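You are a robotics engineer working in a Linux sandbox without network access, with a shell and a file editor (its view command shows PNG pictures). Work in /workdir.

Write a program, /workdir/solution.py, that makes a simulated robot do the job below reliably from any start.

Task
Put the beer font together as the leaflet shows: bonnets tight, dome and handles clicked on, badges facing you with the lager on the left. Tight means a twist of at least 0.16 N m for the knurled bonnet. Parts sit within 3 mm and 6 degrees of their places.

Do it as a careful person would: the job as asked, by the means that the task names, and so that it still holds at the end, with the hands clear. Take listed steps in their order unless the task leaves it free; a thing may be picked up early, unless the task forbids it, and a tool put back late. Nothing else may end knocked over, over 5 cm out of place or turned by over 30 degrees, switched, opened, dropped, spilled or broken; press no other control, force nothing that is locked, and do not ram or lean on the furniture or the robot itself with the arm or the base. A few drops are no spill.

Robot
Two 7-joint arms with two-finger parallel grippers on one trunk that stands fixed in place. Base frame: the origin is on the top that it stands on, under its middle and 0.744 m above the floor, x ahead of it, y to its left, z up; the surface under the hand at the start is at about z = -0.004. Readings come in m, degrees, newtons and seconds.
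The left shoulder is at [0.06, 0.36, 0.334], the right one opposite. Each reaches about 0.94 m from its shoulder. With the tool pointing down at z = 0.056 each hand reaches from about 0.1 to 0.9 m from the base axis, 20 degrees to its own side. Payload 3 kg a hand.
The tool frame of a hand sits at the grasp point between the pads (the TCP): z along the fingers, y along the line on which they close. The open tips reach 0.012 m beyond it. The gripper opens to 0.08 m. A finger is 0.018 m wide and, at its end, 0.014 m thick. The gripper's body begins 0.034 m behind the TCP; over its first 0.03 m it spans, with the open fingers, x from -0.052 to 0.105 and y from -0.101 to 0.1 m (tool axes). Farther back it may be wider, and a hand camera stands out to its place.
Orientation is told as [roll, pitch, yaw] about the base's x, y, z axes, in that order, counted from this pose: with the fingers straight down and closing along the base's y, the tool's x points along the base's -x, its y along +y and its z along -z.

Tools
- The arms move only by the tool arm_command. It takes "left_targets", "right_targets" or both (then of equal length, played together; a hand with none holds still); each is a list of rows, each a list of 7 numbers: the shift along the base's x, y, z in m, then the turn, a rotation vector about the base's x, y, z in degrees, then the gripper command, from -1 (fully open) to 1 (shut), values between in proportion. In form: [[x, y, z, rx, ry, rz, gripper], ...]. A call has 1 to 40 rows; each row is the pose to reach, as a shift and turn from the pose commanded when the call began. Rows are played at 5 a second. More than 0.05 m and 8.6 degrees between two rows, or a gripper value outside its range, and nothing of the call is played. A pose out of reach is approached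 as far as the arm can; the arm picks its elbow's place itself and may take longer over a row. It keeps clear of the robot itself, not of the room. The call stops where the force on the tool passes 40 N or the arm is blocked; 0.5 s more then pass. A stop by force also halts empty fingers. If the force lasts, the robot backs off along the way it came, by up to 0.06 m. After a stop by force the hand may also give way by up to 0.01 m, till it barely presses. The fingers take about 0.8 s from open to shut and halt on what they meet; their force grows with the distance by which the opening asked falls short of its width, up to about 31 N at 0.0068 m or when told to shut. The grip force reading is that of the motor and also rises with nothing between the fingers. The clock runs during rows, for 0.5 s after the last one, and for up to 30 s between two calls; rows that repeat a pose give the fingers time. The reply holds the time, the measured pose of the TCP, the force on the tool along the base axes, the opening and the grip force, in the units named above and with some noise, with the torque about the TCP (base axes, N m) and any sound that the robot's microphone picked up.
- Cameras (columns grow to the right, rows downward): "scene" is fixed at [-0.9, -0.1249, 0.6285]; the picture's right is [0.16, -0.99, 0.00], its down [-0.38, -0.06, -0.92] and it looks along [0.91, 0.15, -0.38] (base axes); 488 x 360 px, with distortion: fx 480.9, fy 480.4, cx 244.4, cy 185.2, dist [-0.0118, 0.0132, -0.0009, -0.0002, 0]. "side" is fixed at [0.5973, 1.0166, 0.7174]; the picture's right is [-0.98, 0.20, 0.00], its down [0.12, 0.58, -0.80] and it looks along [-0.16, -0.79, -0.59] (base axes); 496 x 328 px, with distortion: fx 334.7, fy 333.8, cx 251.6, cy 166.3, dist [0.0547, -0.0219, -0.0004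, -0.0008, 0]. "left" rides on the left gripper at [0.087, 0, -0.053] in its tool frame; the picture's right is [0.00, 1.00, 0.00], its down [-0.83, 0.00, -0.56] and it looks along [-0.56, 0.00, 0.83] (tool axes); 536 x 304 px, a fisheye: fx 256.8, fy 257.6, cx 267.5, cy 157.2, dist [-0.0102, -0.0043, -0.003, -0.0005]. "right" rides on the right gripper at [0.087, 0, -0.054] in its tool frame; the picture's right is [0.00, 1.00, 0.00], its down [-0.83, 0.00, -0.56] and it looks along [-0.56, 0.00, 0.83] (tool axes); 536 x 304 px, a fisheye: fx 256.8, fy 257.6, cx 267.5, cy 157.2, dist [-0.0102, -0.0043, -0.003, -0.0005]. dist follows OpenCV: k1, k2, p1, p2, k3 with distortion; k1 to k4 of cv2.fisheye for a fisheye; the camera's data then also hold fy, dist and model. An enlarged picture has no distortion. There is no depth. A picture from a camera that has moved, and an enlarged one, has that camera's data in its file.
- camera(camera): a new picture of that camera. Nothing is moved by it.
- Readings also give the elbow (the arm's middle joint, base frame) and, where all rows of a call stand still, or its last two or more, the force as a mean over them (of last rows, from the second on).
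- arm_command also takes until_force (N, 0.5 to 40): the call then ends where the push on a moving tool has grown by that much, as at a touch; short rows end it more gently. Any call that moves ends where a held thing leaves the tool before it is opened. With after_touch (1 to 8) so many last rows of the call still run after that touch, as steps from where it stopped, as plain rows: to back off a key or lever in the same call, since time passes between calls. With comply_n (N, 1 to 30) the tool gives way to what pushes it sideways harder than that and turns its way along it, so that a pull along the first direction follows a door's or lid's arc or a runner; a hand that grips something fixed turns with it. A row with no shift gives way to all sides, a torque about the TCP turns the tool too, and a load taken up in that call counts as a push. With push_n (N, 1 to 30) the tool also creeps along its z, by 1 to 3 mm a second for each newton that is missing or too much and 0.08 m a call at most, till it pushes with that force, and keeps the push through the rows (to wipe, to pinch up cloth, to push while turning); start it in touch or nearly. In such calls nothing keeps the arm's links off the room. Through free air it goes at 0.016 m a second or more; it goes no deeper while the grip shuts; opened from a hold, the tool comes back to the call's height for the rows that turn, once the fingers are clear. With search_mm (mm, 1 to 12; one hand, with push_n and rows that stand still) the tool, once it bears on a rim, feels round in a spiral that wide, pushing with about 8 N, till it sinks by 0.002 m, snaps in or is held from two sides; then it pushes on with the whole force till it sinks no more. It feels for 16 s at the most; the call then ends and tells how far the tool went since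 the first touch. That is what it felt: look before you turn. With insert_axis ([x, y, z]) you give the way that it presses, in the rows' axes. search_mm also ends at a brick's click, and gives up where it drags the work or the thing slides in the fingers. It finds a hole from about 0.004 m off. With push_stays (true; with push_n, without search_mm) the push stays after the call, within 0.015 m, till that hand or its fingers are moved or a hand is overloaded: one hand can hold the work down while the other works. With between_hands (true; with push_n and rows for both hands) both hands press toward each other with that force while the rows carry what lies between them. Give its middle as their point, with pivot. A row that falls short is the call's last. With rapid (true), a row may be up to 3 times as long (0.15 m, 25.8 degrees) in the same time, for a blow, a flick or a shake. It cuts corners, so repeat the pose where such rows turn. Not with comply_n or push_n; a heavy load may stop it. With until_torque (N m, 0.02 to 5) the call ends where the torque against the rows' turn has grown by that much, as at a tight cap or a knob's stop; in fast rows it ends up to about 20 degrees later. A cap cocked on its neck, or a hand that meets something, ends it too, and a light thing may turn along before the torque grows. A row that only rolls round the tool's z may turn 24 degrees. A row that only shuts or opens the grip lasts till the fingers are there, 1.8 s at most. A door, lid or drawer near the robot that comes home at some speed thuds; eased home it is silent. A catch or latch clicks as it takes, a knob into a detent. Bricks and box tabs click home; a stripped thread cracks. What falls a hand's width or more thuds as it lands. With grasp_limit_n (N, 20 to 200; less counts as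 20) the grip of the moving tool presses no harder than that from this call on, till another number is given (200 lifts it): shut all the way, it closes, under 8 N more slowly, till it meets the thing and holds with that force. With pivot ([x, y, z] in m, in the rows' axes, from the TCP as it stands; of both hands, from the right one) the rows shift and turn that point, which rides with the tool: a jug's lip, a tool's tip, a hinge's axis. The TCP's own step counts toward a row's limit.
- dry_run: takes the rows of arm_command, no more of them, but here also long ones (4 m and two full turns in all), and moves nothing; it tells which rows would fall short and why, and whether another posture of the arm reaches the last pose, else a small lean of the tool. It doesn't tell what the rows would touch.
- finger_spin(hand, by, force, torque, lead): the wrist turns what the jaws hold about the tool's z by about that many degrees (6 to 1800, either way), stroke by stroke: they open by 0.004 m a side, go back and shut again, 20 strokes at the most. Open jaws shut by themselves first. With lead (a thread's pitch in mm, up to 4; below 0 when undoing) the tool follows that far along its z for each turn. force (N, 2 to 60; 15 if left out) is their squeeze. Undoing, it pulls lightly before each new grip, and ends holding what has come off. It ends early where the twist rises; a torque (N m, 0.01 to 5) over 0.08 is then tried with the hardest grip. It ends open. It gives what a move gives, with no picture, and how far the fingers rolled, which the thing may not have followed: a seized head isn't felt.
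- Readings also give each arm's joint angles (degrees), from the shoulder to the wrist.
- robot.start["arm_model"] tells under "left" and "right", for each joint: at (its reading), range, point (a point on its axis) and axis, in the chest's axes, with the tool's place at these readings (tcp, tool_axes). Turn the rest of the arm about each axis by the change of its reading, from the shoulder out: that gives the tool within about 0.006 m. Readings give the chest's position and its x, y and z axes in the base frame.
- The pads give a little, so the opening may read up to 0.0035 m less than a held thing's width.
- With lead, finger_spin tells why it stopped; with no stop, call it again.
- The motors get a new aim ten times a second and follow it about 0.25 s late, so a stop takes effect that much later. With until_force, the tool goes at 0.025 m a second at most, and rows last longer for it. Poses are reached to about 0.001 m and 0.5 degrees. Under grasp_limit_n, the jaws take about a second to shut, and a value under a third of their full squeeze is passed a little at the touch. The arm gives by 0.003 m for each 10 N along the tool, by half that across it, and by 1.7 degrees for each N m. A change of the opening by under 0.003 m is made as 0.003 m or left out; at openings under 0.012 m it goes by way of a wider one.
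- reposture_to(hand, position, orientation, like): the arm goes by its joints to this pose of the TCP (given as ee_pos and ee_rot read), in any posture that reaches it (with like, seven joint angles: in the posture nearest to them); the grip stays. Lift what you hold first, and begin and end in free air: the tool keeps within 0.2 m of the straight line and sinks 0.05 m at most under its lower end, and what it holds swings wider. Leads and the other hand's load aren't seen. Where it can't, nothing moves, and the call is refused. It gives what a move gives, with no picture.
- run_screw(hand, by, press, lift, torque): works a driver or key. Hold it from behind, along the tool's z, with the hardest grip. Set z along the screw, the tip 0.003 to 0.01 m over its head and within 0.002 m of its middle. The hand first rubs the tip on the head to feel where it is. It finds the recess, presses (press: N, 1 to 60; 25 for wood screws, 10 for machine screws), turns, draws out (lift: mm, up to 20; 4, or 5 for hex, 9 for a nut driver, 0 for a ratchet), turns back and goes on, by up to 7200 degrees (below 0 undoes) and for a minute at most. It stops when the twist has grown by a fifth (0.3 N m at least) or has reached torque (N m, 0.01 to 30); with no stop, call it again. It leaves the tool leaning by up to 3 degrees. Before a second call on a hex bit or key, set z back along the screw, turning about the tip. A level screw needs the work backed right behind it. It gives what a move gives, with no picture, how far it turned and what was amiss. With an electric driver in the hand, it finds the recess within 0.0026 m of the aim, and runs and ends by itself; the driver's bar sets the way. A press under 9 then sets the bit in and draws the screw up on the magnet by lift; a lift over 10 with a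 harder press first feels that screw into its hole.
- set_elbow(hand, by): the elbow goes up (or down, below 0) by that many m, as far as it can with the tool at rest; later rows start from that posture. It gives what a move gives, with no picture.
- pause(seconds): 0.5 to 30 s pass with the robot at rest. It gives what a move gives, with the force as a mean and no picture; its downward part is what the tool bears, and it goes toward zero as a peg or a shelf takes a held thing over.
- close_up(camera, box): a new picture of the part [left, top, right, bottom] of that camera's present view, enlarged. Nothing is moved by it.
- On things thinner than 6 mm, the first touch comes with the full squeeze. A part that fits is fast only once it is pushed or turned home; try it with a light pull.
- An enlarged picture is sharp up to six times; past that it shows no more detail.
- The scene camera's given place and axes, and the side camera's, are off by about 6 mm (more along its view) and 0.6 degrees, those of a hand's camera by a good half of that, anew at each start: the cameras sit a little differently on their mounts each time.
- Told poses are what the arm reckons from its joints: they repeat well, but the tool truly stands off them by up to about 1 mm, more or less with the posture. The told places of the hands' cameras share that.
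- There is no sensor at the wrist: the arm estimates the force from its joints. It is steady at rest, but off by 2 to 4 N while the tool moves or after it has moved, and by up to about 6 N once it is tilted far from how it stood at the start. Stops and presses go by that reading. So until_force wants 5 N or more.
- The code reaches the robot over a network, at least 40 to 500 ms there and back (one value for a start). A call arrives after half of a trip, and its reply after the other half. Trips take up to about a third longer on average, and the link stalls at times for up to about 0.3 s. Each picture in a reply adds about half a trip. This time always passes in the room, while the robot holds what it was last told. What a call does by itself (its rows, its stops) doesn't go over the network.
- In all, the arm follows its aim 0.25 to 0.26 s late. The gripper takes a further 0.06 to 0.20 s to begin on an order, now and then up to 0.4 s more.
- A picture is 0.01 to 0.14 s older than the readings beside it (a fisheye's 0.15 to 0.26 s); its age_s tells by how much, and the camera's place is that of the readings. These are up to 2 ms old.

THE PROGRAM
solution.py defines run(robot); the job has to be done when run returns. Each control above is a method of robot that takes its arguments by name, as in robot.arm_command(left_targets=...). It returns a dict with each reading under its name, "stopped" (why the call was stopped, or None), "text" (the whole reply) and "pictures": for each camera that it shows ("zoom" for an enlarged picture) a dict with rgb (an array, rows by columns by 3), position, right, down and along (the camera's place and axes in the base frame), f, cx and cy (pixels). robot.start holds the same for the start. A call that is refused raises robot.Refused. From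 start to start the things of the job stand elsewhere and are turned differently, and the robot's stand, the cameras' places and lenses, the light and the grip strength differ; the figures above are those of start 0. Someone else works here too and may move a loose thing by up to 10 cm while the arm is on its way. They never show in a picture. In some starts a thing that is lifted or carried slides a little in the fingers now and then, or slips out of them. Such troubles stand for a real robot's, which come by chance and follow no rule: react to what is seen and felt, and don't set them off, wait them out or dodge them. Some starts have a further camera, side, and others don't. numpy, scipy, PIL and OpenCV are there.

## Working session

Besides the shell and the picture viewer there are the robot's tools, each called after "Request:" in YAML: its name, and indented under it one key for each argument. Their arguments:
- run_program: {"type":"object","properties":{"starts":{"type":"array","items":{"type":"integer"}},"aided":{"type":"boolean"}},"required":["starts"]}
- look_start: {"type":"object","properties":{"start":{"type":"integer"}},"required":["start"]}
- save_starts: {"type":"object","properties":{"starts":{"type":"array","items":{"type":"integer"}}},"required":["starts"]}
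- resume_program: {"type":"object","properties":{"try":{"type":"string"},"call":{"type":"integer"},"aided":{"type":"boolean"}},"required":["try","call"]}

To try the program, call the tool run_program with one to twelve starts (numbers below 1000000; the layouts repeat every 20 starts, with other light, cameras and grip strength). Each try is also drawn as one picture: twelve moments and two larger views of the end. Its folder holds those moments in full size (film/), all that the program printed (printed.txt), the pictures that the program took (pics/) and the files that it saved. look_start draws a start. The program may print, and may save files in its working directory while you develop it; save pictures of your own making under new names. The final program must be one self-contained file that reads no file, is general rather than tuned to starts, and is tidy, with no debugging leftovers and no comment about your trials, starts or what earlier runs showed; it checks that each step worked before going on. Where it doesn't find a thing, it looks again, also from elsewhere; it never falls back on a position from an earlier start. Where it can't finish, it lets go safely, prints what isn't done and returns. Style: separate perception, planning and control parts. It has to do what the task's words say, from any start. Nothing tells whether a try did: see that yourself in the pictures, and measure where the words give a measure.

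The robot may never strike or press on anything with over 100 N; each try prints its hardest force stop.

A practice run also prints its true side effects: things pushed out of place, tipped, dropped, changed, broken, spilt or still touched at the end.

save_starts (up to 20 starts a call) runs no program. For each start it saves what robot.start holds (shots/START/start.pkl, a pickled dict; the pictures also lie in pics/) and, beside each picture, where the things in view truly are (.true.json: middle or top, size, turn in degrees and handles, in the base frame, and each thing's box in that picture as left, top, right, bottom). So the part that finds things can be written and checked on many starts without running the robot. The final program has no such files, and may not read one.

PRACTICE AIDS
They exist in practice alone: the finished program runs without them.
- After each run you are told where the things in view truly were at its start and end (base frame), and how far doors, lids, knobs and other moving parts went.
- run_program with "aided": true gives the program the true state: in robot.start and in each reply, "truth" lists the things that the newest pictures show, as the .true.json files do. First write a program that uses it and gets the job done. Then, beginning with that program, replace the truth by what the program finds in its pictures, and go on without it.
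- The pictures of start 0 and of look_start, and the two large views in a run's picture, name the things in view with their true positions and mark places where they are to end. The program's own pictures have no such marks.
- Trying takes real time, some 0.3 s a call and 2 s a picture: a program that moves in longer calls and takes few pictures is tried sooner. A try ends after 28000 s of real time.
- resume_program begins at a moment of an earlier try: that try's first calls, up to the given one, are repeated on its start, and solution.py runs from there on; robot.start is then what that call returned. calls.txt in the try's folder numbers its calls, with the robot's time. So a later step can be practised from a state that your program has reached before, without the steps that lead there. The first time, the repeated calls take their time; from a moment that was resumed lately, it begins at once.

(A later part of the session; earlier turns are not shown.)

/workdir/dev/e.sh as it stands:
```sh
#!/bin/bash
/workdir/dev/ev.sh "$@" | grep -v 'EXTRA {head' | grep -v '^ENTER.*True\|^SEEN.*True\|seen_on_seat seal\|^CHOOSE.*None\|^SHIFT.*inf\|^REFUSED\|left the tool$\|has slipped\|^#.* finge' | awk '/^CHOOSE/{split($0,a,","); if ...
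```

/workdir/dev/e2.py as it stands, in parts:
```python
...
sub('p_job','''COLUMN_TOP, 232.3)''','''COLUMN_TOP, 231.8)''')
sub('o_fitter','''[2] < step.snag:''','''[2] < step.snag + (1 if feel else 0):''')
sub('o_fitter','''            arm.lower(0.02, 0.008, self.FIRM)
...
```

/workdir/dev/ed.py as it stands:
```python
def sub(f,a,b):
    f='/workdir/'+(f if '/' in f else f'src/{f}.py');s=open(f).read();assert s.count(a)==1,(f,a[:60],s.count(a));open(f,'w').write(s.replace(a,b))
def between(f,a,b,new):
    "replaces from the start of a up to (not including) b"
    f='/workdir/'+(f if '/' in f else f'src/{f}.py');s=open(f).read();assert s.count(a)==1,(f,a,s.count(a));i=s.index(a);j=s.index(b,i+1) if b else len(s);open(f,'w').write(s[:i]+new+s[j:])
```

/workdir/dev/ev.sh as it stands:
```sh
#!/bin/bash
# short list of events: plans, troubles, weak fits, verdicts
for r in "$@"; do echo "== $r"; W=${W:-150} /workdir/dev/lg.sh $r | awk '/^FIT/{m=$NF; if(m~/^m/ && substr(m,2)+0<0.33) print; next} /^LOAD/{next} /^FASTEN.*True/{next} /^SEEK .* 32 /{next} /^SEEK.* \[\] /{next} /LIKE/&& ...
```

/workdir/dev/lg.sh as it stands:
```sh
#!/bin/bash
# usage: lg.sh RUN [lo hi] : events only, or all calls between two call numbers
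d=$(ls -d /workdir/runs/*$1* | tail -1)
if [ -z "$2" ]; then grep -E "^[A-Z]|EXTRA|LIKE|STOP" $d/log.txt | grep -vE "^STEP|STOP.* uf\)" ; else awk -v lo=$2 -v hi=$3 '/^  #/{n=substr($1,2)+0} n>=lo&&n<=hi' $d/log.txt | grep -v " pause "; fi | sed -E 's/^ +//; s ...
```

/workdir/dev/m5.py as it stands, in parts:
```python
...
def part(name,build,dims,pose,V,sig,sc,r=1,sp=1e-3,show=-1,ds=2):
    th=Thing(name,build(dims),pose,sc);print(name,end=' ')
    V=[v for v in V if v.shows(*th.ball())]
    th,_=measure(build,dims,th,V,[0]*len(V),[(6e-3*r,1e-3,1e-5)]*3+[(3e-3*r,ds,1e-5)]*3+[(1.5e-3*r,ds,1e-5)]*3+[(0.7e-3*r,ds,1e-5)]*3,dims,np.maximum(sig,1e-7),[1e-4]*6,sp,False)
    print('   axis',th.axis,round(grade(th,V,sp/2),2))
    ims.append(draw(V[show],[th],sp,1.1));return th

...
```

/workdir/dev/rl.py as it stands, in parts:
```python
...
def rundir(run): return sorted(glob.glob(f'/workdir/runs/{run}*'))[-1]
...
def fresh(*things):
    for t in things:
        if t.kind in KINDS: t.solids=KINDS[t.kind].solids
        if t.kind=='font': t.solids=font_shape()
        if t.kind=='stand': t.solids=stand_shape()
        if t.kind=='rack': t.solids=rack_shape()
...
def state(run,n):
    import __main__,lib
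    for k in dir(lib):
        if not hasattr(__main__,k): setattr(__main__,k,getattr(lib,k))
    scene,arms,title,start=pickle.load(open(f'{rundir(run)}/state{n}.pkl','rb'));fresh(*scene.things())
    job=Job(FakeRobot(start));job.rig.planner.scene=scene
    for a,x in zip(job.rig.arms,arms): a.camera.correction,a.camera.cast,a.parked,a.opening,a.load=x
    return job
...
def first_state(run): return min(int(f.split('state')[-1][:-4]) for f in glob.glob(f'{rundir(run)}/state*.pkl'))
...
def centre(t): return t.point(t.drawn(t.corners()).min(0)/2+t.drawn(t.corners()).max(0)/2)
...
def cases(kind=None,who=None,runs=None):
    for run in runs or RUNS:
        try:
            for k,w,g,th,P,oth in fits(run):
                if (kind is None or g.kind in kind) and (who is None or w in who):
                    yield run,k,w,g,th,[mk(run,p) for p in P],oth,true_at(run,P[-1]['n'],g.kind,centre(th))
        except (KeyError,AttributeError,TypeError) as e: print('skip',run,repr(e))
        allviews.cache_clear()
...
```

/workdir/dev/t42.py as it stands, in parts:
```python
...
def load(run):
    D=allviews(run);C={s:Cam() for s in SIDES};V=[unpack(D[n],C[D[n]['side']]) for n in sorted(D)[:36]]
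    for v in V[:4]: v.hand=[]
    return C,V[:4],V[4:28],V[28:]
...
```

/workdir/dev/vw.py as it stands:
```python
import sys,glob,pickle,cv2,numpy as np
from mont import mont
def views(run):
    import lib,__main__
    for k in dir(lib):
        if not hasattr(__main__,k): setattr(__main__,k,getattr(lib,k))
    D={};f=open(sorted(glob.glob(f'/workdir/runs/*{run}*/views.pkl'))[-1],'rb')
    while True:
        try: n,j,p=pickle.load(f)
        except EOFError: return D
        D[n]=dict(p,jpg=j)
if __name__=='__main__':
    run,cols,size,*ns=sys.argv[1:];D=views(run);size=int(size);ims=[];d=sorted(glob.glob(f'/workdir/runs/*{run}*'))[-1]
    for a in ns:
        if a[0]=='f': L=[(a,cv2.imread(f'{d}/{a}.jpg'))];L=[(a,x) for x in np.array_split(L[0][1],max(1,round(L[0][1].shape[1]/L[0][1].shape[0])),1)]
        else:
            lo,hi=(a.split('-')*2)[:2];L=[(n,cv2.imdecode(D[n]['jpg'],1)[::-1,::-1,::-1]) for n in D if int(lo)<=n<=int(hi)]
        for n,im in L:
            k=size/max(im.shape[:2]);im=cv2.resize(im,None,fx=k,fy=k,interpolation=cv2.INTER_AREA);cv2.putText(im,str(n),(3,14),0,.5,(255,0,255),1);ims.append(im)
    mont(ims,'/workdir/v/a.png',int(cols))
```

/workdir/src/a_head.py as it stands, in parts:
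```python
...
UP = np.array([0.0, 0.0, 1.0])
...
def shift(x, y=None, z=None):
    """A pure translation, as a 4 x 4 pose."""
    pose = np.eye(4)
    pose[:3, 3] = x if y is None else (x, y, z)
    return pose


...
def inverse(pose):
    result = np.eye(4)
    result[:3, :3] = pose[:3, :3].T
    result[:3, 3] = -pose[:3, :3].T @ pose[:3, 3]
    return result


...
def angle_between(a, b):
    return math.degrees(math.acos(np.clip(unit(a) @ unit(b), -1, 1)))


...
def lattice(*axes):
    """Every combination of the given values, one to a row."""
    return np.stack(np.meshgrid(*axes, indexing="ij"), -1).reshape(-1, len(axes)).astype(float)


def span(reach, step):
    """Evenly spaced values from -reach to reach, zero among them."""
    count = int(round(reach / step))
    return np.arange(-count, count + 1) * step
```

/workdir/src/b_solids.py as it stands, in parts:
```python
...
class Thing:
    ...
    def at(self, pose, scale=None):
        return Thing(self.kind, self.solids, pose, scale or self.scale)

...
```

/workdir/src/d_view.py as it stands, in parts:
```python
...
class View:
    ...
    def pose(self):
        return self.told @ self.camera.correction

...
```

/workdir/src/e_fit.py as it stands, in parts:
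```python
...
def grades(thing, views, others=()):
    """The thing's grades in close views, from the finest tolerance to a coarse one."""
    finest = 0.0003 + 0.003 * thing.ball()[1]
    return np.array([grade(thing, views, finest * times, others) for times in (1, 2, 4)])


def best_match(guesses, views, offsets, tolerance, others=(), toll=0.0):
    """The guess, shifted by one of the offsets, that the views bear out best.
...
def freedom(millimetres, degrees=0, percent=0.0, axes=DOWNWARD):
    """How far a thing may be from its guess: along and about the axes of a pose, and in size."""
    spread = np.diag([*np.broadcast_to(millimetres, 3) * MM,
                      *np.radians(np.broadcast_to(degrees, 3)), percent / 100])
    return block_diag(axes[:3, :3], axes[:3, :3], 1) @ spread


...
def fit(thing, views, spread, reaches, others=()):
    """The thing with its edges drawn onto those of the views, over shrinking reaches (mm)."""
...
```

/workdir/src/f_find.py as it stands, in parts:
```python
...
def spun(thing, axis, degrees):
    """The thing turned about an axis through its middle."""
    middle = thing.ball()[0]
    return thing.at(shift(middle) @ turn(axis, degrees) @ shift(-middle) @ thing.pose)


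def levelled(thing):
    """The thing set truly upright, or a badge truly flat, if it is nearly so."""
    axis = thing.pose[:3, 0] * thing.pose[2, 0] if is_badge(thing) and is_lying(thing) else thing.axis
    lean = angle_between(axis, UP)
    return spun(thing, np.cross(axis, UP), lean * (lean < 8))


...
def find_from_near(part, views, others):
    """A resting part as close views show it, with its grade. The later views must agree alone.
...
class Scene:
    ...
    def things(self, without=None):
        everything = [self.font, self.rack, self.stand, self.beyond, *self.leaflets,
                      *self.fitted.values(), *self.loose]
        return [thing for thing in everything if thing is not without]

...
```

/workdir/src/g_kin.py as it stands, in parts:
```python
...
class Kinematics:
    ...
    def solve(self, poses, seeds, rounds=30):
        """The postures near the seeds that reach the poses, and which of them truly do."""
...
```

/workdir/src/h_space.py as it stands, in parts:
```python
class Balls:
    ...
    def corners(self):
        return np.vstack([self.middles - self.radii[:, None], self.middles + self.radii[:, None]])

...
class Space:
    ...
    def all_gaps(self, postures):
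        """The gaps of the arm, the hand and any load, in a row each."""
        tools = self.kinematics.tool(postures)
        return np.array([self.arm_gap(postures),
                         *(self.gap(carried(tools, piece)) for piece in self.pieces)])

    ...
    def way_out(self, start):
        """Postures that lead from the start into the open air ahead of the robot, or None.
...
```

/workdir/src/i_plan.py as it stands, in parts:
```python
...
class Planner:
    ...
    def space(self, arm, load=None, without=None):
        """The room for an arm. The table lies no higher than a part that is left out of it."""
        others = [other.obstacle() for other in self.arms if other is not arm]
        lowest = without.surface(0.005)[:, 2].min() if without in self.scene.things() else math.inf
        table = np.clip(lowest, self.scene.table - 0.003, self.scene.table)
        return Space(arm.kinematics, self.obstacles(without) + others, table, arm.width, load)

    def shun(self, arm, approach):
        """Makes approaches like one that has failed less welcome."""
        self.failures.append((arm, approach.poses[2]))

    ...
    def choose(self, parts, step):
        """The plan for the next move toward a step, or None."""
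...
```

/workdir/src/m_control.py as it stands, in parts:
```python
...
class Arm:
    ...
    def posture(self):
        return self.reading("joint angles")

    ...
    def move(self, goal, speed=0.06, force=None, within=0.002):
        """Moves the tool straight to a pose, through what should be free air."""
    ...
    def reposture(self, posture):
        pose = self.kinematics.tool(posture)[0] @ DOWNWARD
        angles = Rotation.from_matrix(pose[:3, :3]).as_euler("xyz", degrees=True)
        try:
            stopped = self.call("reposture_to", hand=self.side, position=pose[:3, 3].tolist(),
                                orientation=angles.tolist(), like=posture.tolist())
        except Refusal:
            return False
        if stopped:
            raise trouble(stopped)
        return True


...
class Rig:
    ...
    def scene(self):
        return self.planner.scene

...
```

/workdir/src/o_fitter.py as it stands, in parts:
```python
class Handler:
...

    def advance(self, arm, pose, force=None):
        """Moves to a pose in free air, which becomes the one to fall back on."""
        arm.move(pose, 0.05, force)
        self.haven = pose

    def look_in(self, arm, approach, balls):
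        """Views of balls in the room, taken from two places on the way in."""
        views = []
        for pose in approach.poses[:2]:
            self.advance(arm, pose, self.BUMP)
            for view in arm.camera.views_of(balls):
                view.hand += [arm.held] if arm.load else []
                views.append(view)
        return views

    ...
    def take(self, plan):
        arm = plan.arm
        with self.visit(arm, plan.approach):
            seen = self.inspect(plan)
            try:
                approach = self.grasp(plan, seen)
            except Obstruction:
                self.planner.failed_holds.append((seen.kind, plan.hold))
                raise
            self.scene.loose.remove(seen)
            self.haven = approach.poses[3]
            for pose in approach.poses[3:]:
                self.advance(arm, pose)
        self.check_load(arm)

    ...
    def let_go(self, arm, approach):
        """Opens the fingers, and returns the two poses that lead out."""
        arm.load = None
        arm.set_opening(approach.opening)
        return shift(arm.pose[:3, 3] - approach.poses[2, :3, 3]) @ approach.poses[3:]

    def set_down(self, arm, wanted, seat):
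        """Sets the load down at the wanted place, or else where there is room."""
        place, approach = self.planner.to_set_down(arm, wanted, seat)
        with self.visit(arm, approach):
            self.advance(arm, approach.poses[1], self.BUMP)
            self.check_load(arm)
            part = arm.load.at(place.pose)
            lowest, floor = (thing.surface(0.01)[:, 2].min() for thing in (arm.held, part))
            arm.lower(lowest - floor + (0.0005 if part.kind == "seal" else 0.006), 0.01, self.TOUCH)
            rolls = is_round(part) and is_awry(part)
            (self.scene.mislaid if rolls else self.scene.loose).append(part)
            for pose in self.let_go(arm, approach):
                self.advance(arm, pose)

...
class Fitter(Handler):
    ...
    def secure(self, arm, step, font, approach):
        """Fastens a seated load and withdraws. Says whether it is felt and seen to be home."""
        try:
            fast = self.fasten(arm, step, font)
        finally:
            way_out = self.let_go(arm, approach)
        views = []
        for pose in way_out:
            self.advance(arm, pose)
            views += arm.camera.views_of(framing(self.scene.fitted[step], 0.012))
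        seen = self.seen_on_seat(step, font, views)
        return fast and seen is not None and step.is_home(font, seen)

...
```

```bash
cd /workdir; for r in 70 71 72 73 74 75; do dev/e.sh 038_start$r | grep -v '^#\|^READ\|FASTEN\|SEEN.*bonnet\|MEND bonnet' | cut -c1-110; done; W=150 dev/lg.sh 038_start75 66 118 | grep -v repos
```

```text
== 038_start70
SHIFT piston 22.75 (left,(8.35),[0.16,-0.06,0.01])
SHIFT seal 8.08 (left,1.875,[0.22,-0.18,-0.])
CHOOSE @291 right seal (left,tilt,-10,1.88,3.66,0.03)
SHIFT dome 7.45 (right,3.75,[0.13,0.15,-0.])
CHOOSE @420 dome (left,tilt,0,0,5.82,0.069)
FIT47 inspect dome g-0.00>0.00 m-0.00
 dome is not where it was
SEEK dome 8 [(0.68,[225,278,11],1.0)]
SHIFT handle 11.07 (right,(2.9),[0.6,-0.09,0.01])
SHIFT handle 12.49 (right,(6.97),[0.56,-0.03,0.01])
CHOOSE @548 left handle (left,tilt,60,2.75,3.23,0.039)
SHIFT handle 13.05 (right,(6.97),[0.55,-0.11,0.01])
CHOOSE @582 right handle (right,tilt,70,6.98,1.54,0.067)
FIT69 check_load handle g-0.00>0.07 m0.12
== 038_start71
SEEK piston 8 [(0.06,[324,-41,19],-1.0)]
SEEK piston 24 [(0.16,[166,-600,2],0.04)]
SEEK piston 8 [(0.05,[389,-54,19],-1.0)]
SEEK piston 8 [(0.07,[312,-38,-5],-0.14)]
SEEK piston 8 [(0.23,[567,107,2],0.06)]
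SETBACK stopped in row 4 (right hand): the held thing left the tool; the commanded pose is now the measured on
SEEK tray 8 [(0.31,[322,382,4],1.0)]
SEEK tray 24 [(0.34,[323,383,4],1.0)]
SHIFT piston 11.61 (right,(6.23),[0.58,-0.02,0.])
CHOOSE @457 right piston (left,tilt,105,2.9,4.27,0.026)
FIT32 inspect piston g-0.00>-0.00 m-0.01
 piston is not where it was
SEEK piston 8 [(0.09,[584,81,3],0.05)]
SEEK piston 24 [(0.33,[229,-218,18],1.0)]
SHIFT handle 9.82 (right,(5.53),[0.53,-0.03,0.01])
SHIFT handle 11.31 (right,(5.2),[0.55,-0.03,0.01])
CHOOSE @697 left handle (right,tilt,-70,5.53,0.47,0.04)
SHIFT handle 10.67 (right,(5.2),[0.52,-0.09,0.01])
CHOOSE @756 right handle (right,tilt,90,5.2,1.7,0.04)
== 038_start72
SHIFT tray 6.00 (right,(1.0),[0.28,0.3,-0.01])
FIT9 inspect grid g0.04>0.23 m0.22
 grid is not where it was
SEEK grid 8 [(0.52,[124,-116,2],1.0)]
SETBACK stopped in row 4 (right hand): the held thing left the tool; the commanded pose is now the measured on
SEEK handle 8 [(0.51,[490,-112,5],0.04)]
SETBACK stopped in row 4 (left hand): the held thing left the tool; the commanded pose is now the measured one
SEEK handle 8 [(0.57,[488,-109,6],0.04)]
== 038_start73
SHIFT bonnet 8.83 (left,3.75,[0.55,0.03,-0.01])
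SHIFT bonnet 7.73 (left,0,[0.16,-0.03,-0.01])
CHOOSE @221 left bonnet (left,tilt,30,3.75,1.18,0.048)
FIT21 inspect bonnet g0.17>0.24 m-0.01
 bonnet is not where it was
SEEK bonnet 8 [(0.49,[366,353,-7],1.0)]
SETBACK stopped in row 4 (left hand): the held thing left the tool; the commanded pose is now the measured one
SEEK bonnet 8 [(0.49,[394,363,-3],1.0)]
SHIFT seal 10.63 (left,1.875,[0.55,0.06,-0.01])
CHOOSE @328 right seal (left,tilt,-10,1.88,5.41,0.029)
SEEN right piston (False,[-0.2,1.74,1.84],T[0.6 0.2 -0.8])
MEND piston right 0.0 0.10
SHIFT bonnet 8.74 (left,3.75,[0.55,0.03,-0.01])
CHOOSE @411 right bonnet (left,tilt,-20,3.75,1.84,0.048)
SETBACK stopped in row 4 (left hand): the held thing left the tool; the commanded pose is now the measured one
SEEK dome 8 [(0.71,[375,394,4],1.0)]
SETBACK stopped in row 4 (left hand): the held thing left the tool; the commanded pose is now the measured one
SEEK dome 8 [(0.77,[376,392,4],1.0)]
SHIFT handle 12.58 (left,(5.91),[0.57,0.12,0.])
CHOOSE @667 right handle (left,tilt,130,5.92,2.05,0.041)
== 038_start74
SHIFT tray 6.17 (right,(1.19),[0.52,0.,-0.])
SETBACK stopped in row 4 (right hand): the held thing left the tool; the commanded pose is now the measured on
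SEEK tray 8 [(0.48,[285,348,11],1.0)]
 tray lies otherwise than it seemed
 fingers meet something
 tray lies otherwise than it seemed
SHIFT tray 6.52 (right,(0.85),[0.52,0.,-0.])
FIT5 inspect tray g0.15>0.28 m0.32
SHIFT grid 4.89 (right,(0.0),[0.52,0.03,-0.])
FIT20 seen_on_seat grid g0.20>0.27 m0.27
SEEN left seal (False,[-2.36,0.18,5.25],T[2.5 -1.4 -3.6] tilt 22/12)
MEND seal right 0.0 0.93
SEEN right seal (False,[0.35,1.91,4.12],T[-0.5 -1.5 -3.2] tilt 21/12)
MEND seal left 0.0 1.09
SHIFT dome 9.01 (right,3.75,[0.13,0.18,-0.])
CHOOSE @528 dome (right,tilt,-20,3.75,2.79,0.064)
CHOOSE @676 right handle (left,tilt,-60,2.75,1.93,0.031)
== 038_start75
SETBACK stopped in row 4 (left hand): the held thing left the tool; the commanded pose is now the measured one
SEEK tray 8 [(0.35,[193,11,7],1.0)]
 fingers meet something
#67 l 3x[0.0,0.0,0.0] [278.3,22.1,232.7] F [-0.2,-0.8,1.4] w 16.5 0.1  
#73 l 5x[0.1,0.5,-49.9] uf=12 [195.8,4.2,49.0] F [-0.4,-0.2,-0.1] w 16.5 0.1  
FIT1 inspect tray [-0.37 0.44 -0.23] [0.6 -0.1 0.11] s1.000 g0.35>0.48 m0.48
#77 l 1x[-0.7,0.6,0.6] [195.0,5.2,49.1] F [-1.4,-1.3,-0.3] w 16.5 0.1  
#78 l 8x[0.9,-0.3,-36.0] uf=7 [195.9,5.1,13.3] F [-0.4,-0.9,0.8] w 16.5 0.1  
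#79 l 3x[0.0,0.0,0.0] grasp_limit_n=200 [195.7,5.1,13.5] F [-0.9,-1.2,1.9] w 2.7 32.1  
#80 l 4x[-0.4,0.1,35.0] [195.2,4.6,48.6] F [-0.1,-0.6,-1.1] w 2.7 31.5  
#81 l 4x[-1.0,0.3,40.0] [194.9,4.9,88.9] F [0.3,-0.1,-1.1] w 0.0 22.0  STOP row 4 (left hand): the held thing left the tool; the commanded pose is now
SETBACK stopped in row 4 (left hand): the held thing left the tool; the commanded pose is now the measured one
#82 l 5x[1.0,-0.2,-40.3] [195.8,5.0,49.0] F [-0.7,0.2,0.1] w 0.0 21.7  
SETBACK the tray has slipped out of the fingers
SEEK tray 8 [(0.35,[193.0,11.0,7.0],1.0)] 4s
CHOOSE @98 drip tray ('left','tilt',0,0.0,1.5,0.017) 2s
#99 l 3x[0.0,0.0,0.0] [171.4,3.5,267.0] F [-0.7,-0.7,0.8] w 16.9 0.1  
#107 l 6x[0.3,0.6,-50.1] uf=12 [230.2,-5.3,52.7] F [-0.3,-0.8,0.8] w 16.9 0.1  
FIT2 inspect tray [-0.5 3.06 2.98] [-0.25 -0.71 -0.06] s1.000 g0.15>0.20 m0.36
#111 l 1x[-2.6,1.2,-3.2] [227.2,-4.2,49.2] F [-2.1,-0.8,1.3] w 16.9 0.0  
#112 l 8x[0.4,0.3,-36.0] uf=7 [228.0,-4.6,15.8] F [-1.1,0.3,0.6] w 16.9 0.1  STOP row 8 (left uf) 
#113 l 1x[0.0,0.0,1.0] [227.9,-4.4,17.1] F [-1.1,-0.3,0.8] w 16.9 0.2  
SETBACK the fingers meet something
#114 l 4x[2.0,-1.5,36.0] [230.3,-5.5,52.6] F [-0.5,-0.6,-1.7] w 16.9 0.0  
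CHOOSE @114 drip tray ('right','tilt',0,0.0,0.94,0.017) 3s
#115 r 3x[0.0,0.0,0.0] [146.0,-847.9,468.1] F [-0.5,-1.5,0.2] w 17.1 0.1  
```

```bash
cd /workdir/dev; cat > t57.py <<'E'
from rl import *
import sys
for run,k,w,g,th,V,oth,x in cases(('tray','grid'),('inspect',),sys.argv[1:] or None):
    def sc(t): return np.array([grades(t, some, oth) for some in (V, V[len(V) // 2:])]).min(0).mean()
    def err(t): return f"{sc(t):.2f} {((x['centre']-centre(t))*1e3).round(1)} t{angle_between(t.axis,UP):.1f}"
    s,a=find_from_near(g,V,oth)
    F=[fit(a,V,freedom((5,5,3),(5,5,10)),(4,3,2,1.2,.7,.4),oth)]
    print(run[4:],k,g.kind,'tilt',x.get('tilt',0),np.diff(x.get('foot_top_z',[0,0])).round(3),'|',err(a),'|',*[err(f) for f in F],flush=True)
E
python t57.py 038_start75 038_start74 038_start72 038_start71 037_start66 037_start60 037_start65 035_start31 035_start25
```

```text
start75 1 tray tilt 0 [0.022] | 0.48 [-0.7 -0.7  0.8] t1.5 | 0.47 [-0.8 -0.8  1.1] t1.7
start75 2 tray tilt 8 [0.034] | 0.37 [ 1.4 -2.3  6. ] t0.9 | 0.35 [ 1.4 -2.3  8.7] t0.8
start75 3 tray tilt 8 [0.034] | 0.38 [ 2.4 -0.9  7.2] t0.6 | 0.37 [ 2.3 -0.8  7.5] t1.0
start75 4 tray tilt 8 [0.034] | 0.38 [ 1.2 -1.5  7. ] t1.8 | 0.39 [ 1.2 -1.5  7. ] t1.8
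start75 5 tray tilt 8 [0.034] | 0.42 [0.5 1.7 5. ] t0.1 | 0.47 [1.9 1.  6.2] t2.3
start75 10 grid tilt 0 [0.019] | 0.49 [-0.6 -0.2 -0.1] t0.0 | 0.49 [-0.6 -0.2 -0.1] t0.0
start74 1 tray tilt 0 [0.023] | 0.48 [ 0.5 -0.5  2.1] t0.4 | 0.47 [ 0.3 -0.5  2.3] t0.7
start74 2 tray tilt 5 [0.039] | 0.33 [3.2 0.5 7.7] t1.3 | 0.35 [2.5 0.4 5.1] t3.1
start74 3 tray tilt 5 [0.039] | 0.34 [2.7 0.6 7.9] t1.1 | 0.34 [2.8 0.5 6.8] t1.8
start74 4 tray tilt 5 [0.039] | 0.34 [-0.7 -1.   7.7] t2.5 | 0.31 [-0.9 -1.   7.4] t3.5
start74 5 tray tilt 5 [0.039] | 0.32 [ 0.2 -1.7  7.3] t1.3 | 0.30 [ 2.8 -2.3  7.4] t5.0
start74 8 tray tilt 0 [0.023] | 0.48 [-0.1  2.3  2.6] t1.2 | 0.48 [-0.1  2.3  2.7] t1.3
start74 13 grid tilt 0 [0.02] | 0.45 [0.5 1.  0.6] t0.4 | 0.45 [0.5 1.  0.6] t0.4
start74 16 grid tilt 0 [0.02] | 0.46 [-0.1  0.5  1. ] t0.1 | 0.46 [-0.1  0.5  1. ] t0.1
start72 1 tray tilt 0 [0.026] | 0.46 [ 0.9 -1.3  1.9] t0.4 | 0.46 [ 0.9 -1.3  1.9] t0.5
start72 4 tray tilt 0 [0.026] | 0.39 [0.1 0.3 1.7] t0.5 | 0.39 [0.1 0.3 1.6] t0.6
start72 9 grid tilt 0 [0.022] | 0.21 [-9.8 33.6  2. ] t1.2 | 0.21 [-9.7 33.6  2.1] t1.4
start72 10 grid tilt 0 [0.022] | 0.42 [ 0.7 -0.   0.5] t0.1 | 0.42 [ 0.7 -0.   0.5] t0.1
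start71 1 tray tilt 0 [0.023] | 0.50 [ 1.4 -0.5  1.2] t0.6 | 0.50 [ 1.4 -0.5  1.5] t0.8
start71 2 tray tilt 0 [0.023] | 0.50 [ 1.6 -0.1  1.5] t0.8 | 0.50 [ 1.6 -0.1  1.5] t0.8
start71 7 grid tilt 0 [0.019] | 0.49 [0.2 0.2 1. ] t0.2 | 0.49 [0.2 0.2 1. ] t0.2
start66 1 tray tilt 0 [0.026] | 0.47 [-0.3  0.6  3.1] t0.3 | 0.48 [-0.3  0.8  3.5] t0.9
start66 6 grid tilt 0 [0.021] | 0.43 [-0.2 -0.3  0.8] t0.1 | 0.43 [-0.2 -0.3  0.8] t0.1
start66 10 grid tilt 0 [0.021] | 0.43 [ 0.  -0.7  0.9] t0.2 | 0.43 [ 0.  -0.7  0.9] t0.2
start66 14 grid tilt 0 [0.021] | 0.44 [-0.  -0.7  1. ] t0.1 | 0.44 [-0.  -0.7  1. ] t0.1
start66 17 grid tilt 0 [0.021] | 0.43 [-0.  -0.4  0.5] t0.1 | 0.43 [-0.  -0.4  0.5] t0.1
start60 1 tray tilt 0 [0.024] | 0.50 [ 1.4 -1.   1.7] t0.5 | 0.49 [ 1.4 -1.   1.8] t0.5
start60 6 grid tilt 0 [0.02] | 0.45 [ 0.6  0.1 -0.1] t0.1 | 0.45 [ 0.6  0.1 -0.1] t0.1
start60 10 grid tilt 0 [0.02] | 0.45 [-0.4  0.3 -0.2] t0.2 | 0.45 [-0.4  0.3 -0.2] t0.2
start60 13 grid tilt 0 [0.02] | 0.50 [ 0.5 -2.4 -0.1] t0.4 | 0.50 [ 0.5 -2.4 -0.1] t0.4
start65 1 tray tilt 0 [0.025] | 0.47 [-0.2  1.1  1.1] t0.3 | 0.42 [-0.2  1.2  2.8] t0.9
start65 6 grid tilt 0 [0.02] | 0.46 [-0.4  0.4  0.2] t0.2 | 0.46 [-0.4  0.4  0.2] t0.2
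start31 1 tray tilt 0 [0.023] | 0.43 [ 2.3 -0.6  2.4] t0.3 | 0.43 [ 2.3 -0.6  2.4] t0.3
start31 6 grid tilt 0 [0.019] | 0.49 [0.5 0.5 1. ] t0.1 | 0.49 [0.5 0.5 1. ] t0.1
start25 1 tray tilt 0 [0.025] | 0.46 [-0.1 -0.3 -0.2] t1.0 | 0.46 [-0.2 -0.2 -0.3] t1.1
start25 6 grid tilt 0 [0.02] | 0.45 [ 0.7 -0.3 -1.6] t0.1 | 0.45 [ 0.7 -0.3 -1.6] t0.1
```

```bash
cd /workdir/dev; cat > t57.py <<'E'
from rl import *
import sys,time
def propped(part, views, others):
    level, guesses = levelled(part), []
    for roll, pitch in lattice(span(8, 2), span(15, 3)):
        guess = spun(spun(level, level.pose[:3, 0], roll), level.pose[:3, 1], pitch)
        rise = level.corners()[:, 2].min() - guess.corners()[:, 2].min()
        guesses.append(guess.at(shift(rise * UP) @ guess.pose))
    near = span(0.008, 0.002)
    guess = best_match(guesses, views, lattice(near, near, span(0.006, 0.002)), 0.002, others)
    return fit(guess, views, freedom(3, 3), (2.5, 1.5, 1, 0.6, 0.4), others)
for run,k,w,g,th,V,oth,x in cases(('tray','grid'),('inspect',),sys.argv[1:] or None):
    def sc(t): return np.array([grades(t, some, oth) for some in (V, V[len(V) // 2:])]).min(0).mean()
    def err(t): return f"{sc(t):.2f} {((x['centre']-centre(t))*1e3).round(1)} t{angle_between(t.axis,UP):.1f}"
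    t=time.time();F=[propped(g,V,oth)]
    print(run[4:],k,g.kind,'tilt',x.get('tilt',0),np.diff(x.get('foot_top_z',[0,0])).round(3),'|',err(th),'|',*[err(f) for f in F],round(time.time()-t,1),flush=True)
E
python t57.py 038_start75 038_start74 038_start72 038_start71 037_start65
```

```text
start75 1 tray tilt 0 [0.022] | 0.48 [-0.7 -0.7  0.8] t1.5 | 0.47 [-0.8 -0.8  2.4] t1.8 2.6
start75 2 tray tilt 8 [0.034] | 0.36 [ 1.4 -2.3  6. ] t0.7 | 0.35 [ 1.4 -2.3  8.7] t0.8 2.5
start75 3 tray tilt 8 [0.034] | 0.37 [ 2.3 -0.8  7.4] t0.9 | 0.46 [1.1 0.1 1.7] t7.8 2.5
start75 4 tray tilt 8 [0.034] | 0.38 [ 1.2 -1.5  7. ] t1.8 | 0.38 [ 1.  -1.5  8.3] t2.3 2.4
start75 5 tray tilt 8 [0.034] | 0.43 [0.5 1.7 4.9] t0.2 | 0.47 [1.9 1.  6.1] t2.3 2.4
start75 10 grid tilt 0 [0.019] | 0.49 [-0.6 -0.2 -0.1] t0.0 | 0.49 [-0.6 -0.2 -0.1] t0.0 2.7
start74 1 tray tilt 0 [0.023] | 0.48 [ 0.5 -0.5  2.1] t0.5 | 0.47 [-4.  -0.9  5.8] t0.4 2.1
start74 2 tray tilt 5 [0.039] | 0.33 [3.2 0.5 7.8] t1.3 | 0.36 [ 1.1  0.5 -0.3] t5.6 1.6
start74 3 tray tilt 5 [0.039] | 0.34 [2.7 0.5 7.8] t1.1 | 0.39 [1.2 0.6 0.2] t5.3 1.7
start74 4 tray tilt 5 [0.039] | 0.34 [-0.7 -1.   7.7] t2.5 | 0.39 [-1.1 -1.4  4.8] t6.8 2.3
start74 5 tray tilt 5 [0.039] | 0.32 [ 0.2 -1.7  7.3] t1.3 | 0.31 [-3.7 -1.4  6.5] t5.0 1.5
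start74 8 tray tilt 0 [0.023] | 0.49 [-0.1  2.3  2.5] t1.2 | 0.40 [-0.8  1.4  1.4] t3.2 1.7
start74 13 grid tilt 0 [0.02] | 0.45 [0.5 1.  0.6] t0.4 | 0.45 [0.5 1.  0.6] t0.4 3.2
start74 16 grid tilt 0 [0.02] | 0.46 [-0.1  0.5  1. ] t0.1 | 0.46 [-0.1  0.5  1. ] t0.1 2.1
start72 1 tray tilt 0 [0.026] | 0.46 [ 0.9 -1.3  1.9] t0.4 | 0.46 [ 0.9 -1.3  1.9] t0.5 2.0
start72 4 tray tilt 0 [0.026] | 0.39 [0.1 0.3 1.7] t0.5 | 0.44 [-0.4  0.4  2.5] t2.4 1.5
start72 9 grid tilt 0 [0.022] | 0.21 [-9.8 33.6  2. ] t1.2 | 0.15 [-17.9  62.8   1.1] t0.1 3.3
start72 10 grid tilt 0 [0.022] | 0.42 [ 0.7 -0.   0.5] t0.2 | 0.42 [ 0.7 -0.   0.5] t0.1 3.3
start71 1 tray tilt 0 [0.023] | 0.50 [ 1.4 -0.5  1.2] t0.5 | 0.44 [ 1.5 -0.9  1.2] t2.9 1.6
start71 2 tray tilt 0 [0.023] | 0.50 [ 1.6 -0.1  1.5] t0.8 | 0.45 [ 1.6 -0.5  1.2] t3.0 1.6
start71 7 grid tilt 0 [0.019] | 0.49 [0.2 0.2 0.9] t0.2 | 0.49 [0.2 0.2 1. ] t0.2 3.9
start65 1 tray tilt 0 [0.025] | 0.47 [-0.2  1.1  1.1] t0.3 | 0.42 [-0.2  1.2  2.8] t0.9 1.5
start65 6 grid tilt 0 [0.02] | 0.46 [-0.4  0.4  0.1] t0.2 | 0.46 [-0.4  0.4  0.2] t0.2 2.6
```

```bash
cd /workdir; W=150 dev/lg.sh 037_start66 100 200 | grep -v '^FIT\|^LOAD\|^SHIFT' | sed -E 's/F \[[^]]*\] w [0-9.]+ [0-9.]+//; s/reposture_to//; s/; nothing moved//' | awk '/^REFUSED/{n++; if(n>2) next} /^CHOOSE/{n=0} {print}' | cut -c1-125 | head -90; sed -n 150,250p src/h_space.py
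```

```text
#102 l 5x[-24.8,31.4,30.0] [290.4,294.8,79.8]   
SEEN drip tray (True,([-1.19,0.45,-0.05]),'T[-0.1 -0.6 0.5] tilt 0/1')
STEP @105 drip grid
CHOOSE @105 drip grid ('right','tilt',28,1.12,1.59,0.031) 17s
#106 r 3x[0.0,0.0,0.0] [145.9,-848.2,467.6]   
#107 repos l [410.3,581.3,229.5]  [-24,-2,-16,136,18,69,3]  
#108 repos l [146.1,847.9,468.2]  [-80,-12,0,112,0,80,0]  
SETBACK the right arm finds no way
CHOOSE @108 drip grid ('left','tilt',28,1.12,2.82,0.031) 16s
#109 l 3x[0.0,0.0,0.0] [146.3,847.8,467.9]   
#110 repos r [145.9,-848.2,467.6]  [-80,-12,0,112,0,80,0]  
SETBACK the left arm finds no way
CHOOSE @110 drip grid ('left','tilt',-18,1.44,3.24,0.031) 16s
SETBACK the left arm finds no way
CHOOSE @110 drip grid ('right','tilt',18,0.72,3.22,0.031) 14s
#111 repos l [146.3,847.8,467.9]  [-80,-12,0,112,0,80,0]  
SETBACK the right arm finds no way
CHOOSE @111 drip grid ('left','tilt',18,0.72,4.23,0.031) 16s
#112 repos r [145.9,-848.2,467.6]  [-80,-12,0,112,0,80,0]  
#113 repos l [178.1,851.9,492.4]  [-78,-12,1,110,2,79,0]  
#114 repos l [583.5,516.0,472.5]  [-4,-16,-1,128,-66,56,-42]  
#115 repos l [276.7,-114.8,379.1]  [71,-19,-3,147,-135,33,-83]  
#116 repos l [222.5,-70.2,254.7]  [74,-15,-2,157,-141,33,-86]  
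#117 repos l [79.4,86.4,117.4]  [86,-13,-8,171,-148,10,-80]  
#118 repos l [32.1,89.7,104.8]  [86,-8,2,168,-146,6,-98]  
#119 repos l [-28.5,119.9,106.5]  [94,-10,10,170,-152,5,-72]  
#120 repos l [-62.4,154.8,98.7]  [98,-8,12,169,-144,0,-32]  
#124 l 6x[-4.4,-15.1,-47.8] uf=12 [-66.5,140.0,50.5]   
#128 l 1x[-0.3,0.5,-1.3] [-66.7,140.1,49.5]   
#129 l 8x[-3.0,-10.7,-34.2] uf=7 [-70.0,129.6,15.4]   
#130 l 3x[0.0,0.0,0.0] grasp_limit_n=200 [-69.7,129.6,15.4]   
#131 l 4x[-0.0,-0.0,35.0] [-69.7,129.7,50.3]   
#132 l 4x[3.4,11.9,38.0] [-66.6,141.5,88.3]   
SETBACK the left arm finds no way
#138 repos l [-69.5,130.2,89.0]  [101,-2,8,165,-143,2,-31] LIKE [92. -2. 18. 165. -143. 2. -31.]  
#139 l 5x[-0.1,0.1,-40.4] uf=12 [-69.4,130.5,47.9]   
#143 l 18x[0.0,0.0,-35.5] uf=7 [-69.4,130.1,19.2]   STOP row 17 (left uf) 
#144 l 3x[0.0,0.0,0.0] [-69.4,130.1,19.2]   
#145 l 4x[2.6,10.8,33.2] [-66.4,141.5,52.3]   
#146 l 4x[0.0,0.0,40.0] [-66.9,141.2,92.3]   
CHOOSE @146 drip grid ('left','tilt',18,0.72,4.15,0.031) 13s
#147 l 3x[0.0,0.0,0.0] [-66.9,141.1,92.2]   
#148 repos l [-62.6,155.3,97.3]  [103,-8,5,170,-140,1,-37]  
#152 l 6x[-4.6,-15.1,-47.7] uf=12 [-67.4,140.8,49.0]   
#156 l 8x[-2.3,-10.3,-34.2] uf=7 [-69.7,129.6,15.0]   
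#157 l 3x[0.0,0.0,0.0] grasp_limit_n=200 [-69.7,129.7,15.1]   
#158 l 4x[-0.1,0.0,35.0] [-69.8,130.4,50.4]   
#159 l 4x[3.3,12.0,38.0] [-66.4,141.7,88.5]   
SETBACK the left arm finds no way
#165 repos l [-69.1,130.0,84.8]  [110,-1,0,164,-147,2,-30] LIKE [91. -1. 19. 164. -148. 2. -28.]  
#166 l 4x[-0.3,-0.3,-39.8] uf=12 [-70.0,129.7,45.0]   
#170 l 19x[0.0,0.0,-36.5] uf=7 [-69.4,129.9,15.1]   STOP row 17 (left uf) 
#171 l 3x[0.0,0.0,0.0] [-69.4,129.9,15.0]   
#172 l 4x[3.1,10.5,33.2] [-66.1,139.9,47.8]   
#173 l 4x[0.0,0.0,40.0] [-66.4,139.9,87.8]   
CHOOSE @173 drip grid ('left','tilt',18,0.72,4.08,0.031) 15s
#174 l 3x[0.0,0.0,0.0] [-66.3,139.7,88.1]   
#175 repos l [-62.4,155.1,96.8]  [102,-8,7,170,-143,1,-34]  
#179 l 5x[-4.1,-14.5,-47.2] uf=12 [-66.3,141.5,49.4]   
#183 l 1x[0.2,-0.1,-0.1] [-65.8,140.9,49.7]   
#184 l 8x[-3.1,-10.7,-34.2] uf=7 [-68.9,130.9,15.7]   
#185 l 3x[0.0,0.0,0.0] grasp_limit_n=200 [-68.9,130.8,15.8]   
#186 l 4x[0.1,-0.1,35.0] [-69.5,130.7,50.6]   
#187 l 4x[3.4,11.9,38.0] [-65.4,142.8,88.7]   
#191 repos l [-77.5,203.9,116.2]  [111,-6,8,165,-161,-16,-39]  
#192 repos l [-73.7,163.6,164.3]  [105,-14,6,162,-158,-23,-50]  
#193 repos l [-42.6,126.6,207.3]  [102,-26,-4,164,-157,-23,-54]  
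#194 repos l [-49.7,104.9,283.4]  [106,-36,-8,160,-159,-28,-90]  
#195 repos l [21.2,78.2,314.0]  [103,-41,-23,158,-162,-29,-97]  
#196 repos l [89.8,53.6,469.4]  [94,-56,-27,150,-153,-29,-117]  
#197 repos l [156.6,31.3,512.5]  [93,-57,-34,148,-144,-20,-112]  
#198 repos l [482.9,84.2,515.0]  [20,-29,3,137,-106,-1,-89]  
#199 repos l [665.1,495.3,358.4]  [-48,-1,33,128,-62,18,-74]  
#200 repos l [626.0,473.6,258.4]  [-45,4,33,134,-61,22,-74]  

        def clear(postures):
            growth = 0.12 * cdist(kinematics.tool(postures)[:, :3, 3], end_points)
            return (self.all_gaps(postures) > np.minimum((end_gaps + growth).min(2), 0.025)).all(0)

        def passable(a, b):
            return (all(np.abs(np.concatenate([a, b]) - move).max() > 3 for move in avoid)
                    and self.passable(a, b, clear))

        if passable(start, goal):
            return [goal]
        nodes, known = ends, {(0, 1): False}
        for spread in (0, 12, 25, 40):
            extra = self.raised(np.linspace(start, goal, 5))
            if spread:
                extra = np.vstack([nodes, extra])
                extra = extra[CHANCE.integers(len(extra), size=90)]
                extra = np.clip(extra + CHANCE.normal(0, spread, extra.shape), *kinematics.limits)
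            nodes = np.vstack([nodes, extra[clear(extra)]])
            weights = cdist(nodes * JOINT_LEVERS, nodes * JOINT_LEVERS) + 8
            for _ in range(150):
                for (i, j), good in known.items():
                    if not good:
                        weights[i, j] = weights[j, i] = np.inf
                before = dijkstra(weights, indices=1, return_predecessors=True)[1]
                if before[0] < 0:
                    break
                chain = [0]
                while chain[-1] != 1:
                    chain.append(before[chain[-1]])
                for pair in zip(chain, chain[1:]):
                    if pair not in known:
                        known[pair] = passable(*nodes[list(pair)])
                    if not known[pair]:
                        break
                else:
                    return list(nodes[chain[1:]])
        return None

    def detour(self, start, goal):
        """A route that threads its way out of one narrow place and into another, or None."""
        way_in = self.way_out(goal)
        way_out = way_in and self.way_out(start)
        between = way_out and self.route(way_out[-1], way_in[-1])
        return between and way_out[1:] + between + way_in[-2::-1]

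    def way_out(self, start):
        """Postures that lead from the start into the open air ahead of the robot, or None.

        It gropes in small steps from the places that it has reached, those that have got farthest
        and are least tried first.
        """
        least = self.least_gaps(start[None])

        def clear(postures):
            return (self.all_gaps(postures) > least).all(0)

        paths, priority = {(): [start]}, {(): -0.5}
        for _ in range(150):
            cells = (sorted(priority, key=priority.get, reverse=True)[:8] * 64)[:64]
            origins = np.array([paths[cell][-1] for cell in cells])
            steps = CHANCE.normal(0, 0.7, origins.shape) * CHANCE.uniform(0.3, 1, (64, 1))
            ends = np.clip(origins + steps / JOINT_LEVERS, *self.kinematics.limits)
            tools, gaps = self.kinematics.tool(ends), self.all_gaps(ends)
            free = (gaps > least).all(0) & clear((origins + ends) / 2)
            for origin, end, tool, gap, good in zip(cells, ends, tools, gaps.min(0), free):
                priority[origin] -= 0.004
                cell = (*np.round(tool[:3, 3] / 0.03), *np.round(2 * tool[:3, 1]), round(gap / 0.01))
                if good and cell not in paths:
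                    short = max(0.15 - tool[0, 3], 0) + max(self.table + 0.34 - tool[2, 3], 0)
                    paths[cell], priority[cell] = paths[origin] + [end], 4 * gap - short
                    if not short and gap > 0.03:
                        return self.straightened(paths[cell], clear)
        return None

    def straightened(self, path, clear):
        """A path without those postures that straight moves can leave out."""
        kept = [0]
        while kept[-1] < len(path) - 1:
            onward = range(min(kept[-1] + 12, len(path) - 1), kept[-1] + 1, -1)
            kept.append(next((index for index in onward
                              if self.passable(path[kept[-1]], path[index], clear)), kept[-1] + 1))
        return [path[index] for index in kept]

    def raised(self, postures):
        """The postures, and others like them with the tool higher or farther from the shoulder."""
        kinematics, found = self.kinematics, [postures[1:-1]]
        tools = kinematics.tool(postures)
        outward = unit((tools[:, :3, 3] - kinematics.shoulder) * [1, 1, 0])
        for rise, out in ((0.06, 0), (0.14, 0), (0.25, 0), (0.36, 0), (0.05, 0.08), (0.3, 0.1),
                          (0.05, -0.08), (0.3, -0.08)):
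            poses = tools.copy()
            poses[:, :3, 3] += outward * out
            poses[:, 2, 3] = np.minimum(poses[:, 2, 3] + rise, 0.5)
            solutions, good = kinematics.solve(poses, postures)
            found.append(solutions[good])
        return np.vstack(found)
```

```bash
cd /workdir/dev; python - <<'E'
from ed import *
sub('h_space','''        for _ in range(150):
            cells =''','''        for _ in range(600):
            cells =''')
sub('o_fitter','''            self.haven = approach.poses[3]
            for pose in approach.poses[3:]:
                self.advance(arm, pose)
''','''            for pose in approach.poses[3:]:
                self.withdraw(arm, pose)
''')
sub('o_fitter','''    def advance(self, arm, pose, force=None):
        """Moves to a pose in free air, which becomes the one to fall back on."""
        arm.move(pose, 0.05, force)
        self.haven = pose
''','''    def advance(self, arm, pose):
        """Moves on to a pose that should be in free air, and then is the one to fall back on."""
        arm.move(pose, 0.05, self.BUMP)
        self.haven = pose

    def withdraw(self, arm, pose):
        self.haven = pose
        arm.move(pose, 0.05)
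''')
sub('o_fitter','self.advance(arm, pose, self.BUMP)','self.advance(arm, pose)')
sub('o_fitter','self.advance(arm, approach.poses[1], self.BUMP)','self.advance(arm, approach.poses[1])')
sub('o_fitter','''            for pose in self.let_go(arm, approach):
                self.advance(arm, pose)''','''            for pose in self.let_go(arm, approach):
                self.withdraw(arm, pose)''')
sub('o_fitter','''        for pose in way_out:
            self.advance(arm, pose)''','''        for pose in way_out:
            self.withdraw(arm, pose)''')
E
cat > t58.py <<'E'
from rl import *
import sys,time
run=sys.argv[1];job=state(run,first_state(run));P=job.rig.planner
P.scene,step=pickle.load(open(f'{rundir(run)}/scene{sys.argv[2]}.pkl','rb'));fresh(*P.scene.things())
for k in range(int(sys.argv[3])):
    plan=P.choose([p for p in P.scene.loose if p.kind==step.kind],step);a=plan.arm;A=plan.approach
    a.readings[a.side+'_width']=A.opening
    t=time.time();w=P.space(a).way_out(A.posture);t1=time.time()-t
    q=A.posture[None]
    for p in A.poses: q,_=a.kinematics.solve(p[None],q)
    a.readings[a.side+'_width']=plan.hold.width
    sp=P.space(a,plan.part.at(inverse(plan.hold.grip)),plan.part)
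    t=time.time();w2=sp.way_out(q[0])
    print(a.side,round(plan.hold.cost,2),round(A.cost,2),A.posture.round(),'in',w and len(w),round(t1),'out',w2 and len(w2),round(time.time()-t),sp.all_gaps(q).T.round(3),flush=True)
    P.shun(a,A)
E
python t58.py 037_start66 105 7 > /tmp/a.txt & python t58.py 037_start60 $(grep -m1 'CHOOSE.*grid' ../runs/037_start60/log.txt | sed -E 's/.*@([0-9]+).*/\1/') 5; wait; cat /tmp/a.txt
```

```text
left 1.6 1.26 [108.   7.  36. 157. -36.  56. -10.] in 12 8 out 8 8 [[0.04  0.022 0.04 ]]
left 0.4 2.89 [  81.   -5.   24.  166. -150.   -9.  -49.] in 5 2 out 6 4 [[0.022 0.04  0.04 ]]
left 0.4 3.91 [ 57. -38.  81. 171.  61.  48. -32.] in 12 9 out 15 29 [[0.025 0.04  0.04 ]]
left 0.72 4.15 [  39.  -29.   96.  158. -149.  -20.   57.] in 14 17 out 5 4 [[0.037 0.025 0.04 ]]
right 1.12 1.98 [ -8. -51. 120. 118.  24.  52. -76.] in None 29 out None 38 [[0.04  0.021 0.04 ]]
right 0.72 2.16 [ -4. -71. 103. 114.  60.  78. -63.] in None 29 out None 37 [[0.04  0.029 0.026]]
left 1.12 2.6 [  47.  -38.   99.  158. -147.  -17.   55.] in 14 16 out 14 23 [[0.04  0.034 0.034]]
left 1.44 3.09 [ 20. -13. 131. 157. 150. -16. -60.] in 14 29 out None 57 [[0.04  0.04  0.028]]
left 0.72 4.22 [ 100.   -8.    9.  169. -144.    0.  -32.] in 7 6 out 7 7 [[0.04  0.036 0.028]]
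right 1.12 3.51 [ 71.  43.  38. 102. -24.  74.  17.] in 5 3 out 10 9 [[0.01  0.028 0.035]]
right 0.8 2.63 [  -5.  -73.   99.  121.   77.   83. -196.] in None 30 out None 37 [[0.018 0.034 0.023]]
left 2.0 2.37 [121.  13.  32. 157. -55.  63.  -8.] in 5 4 out 5 4 [[0.04  0.016 0.04 ]]
```

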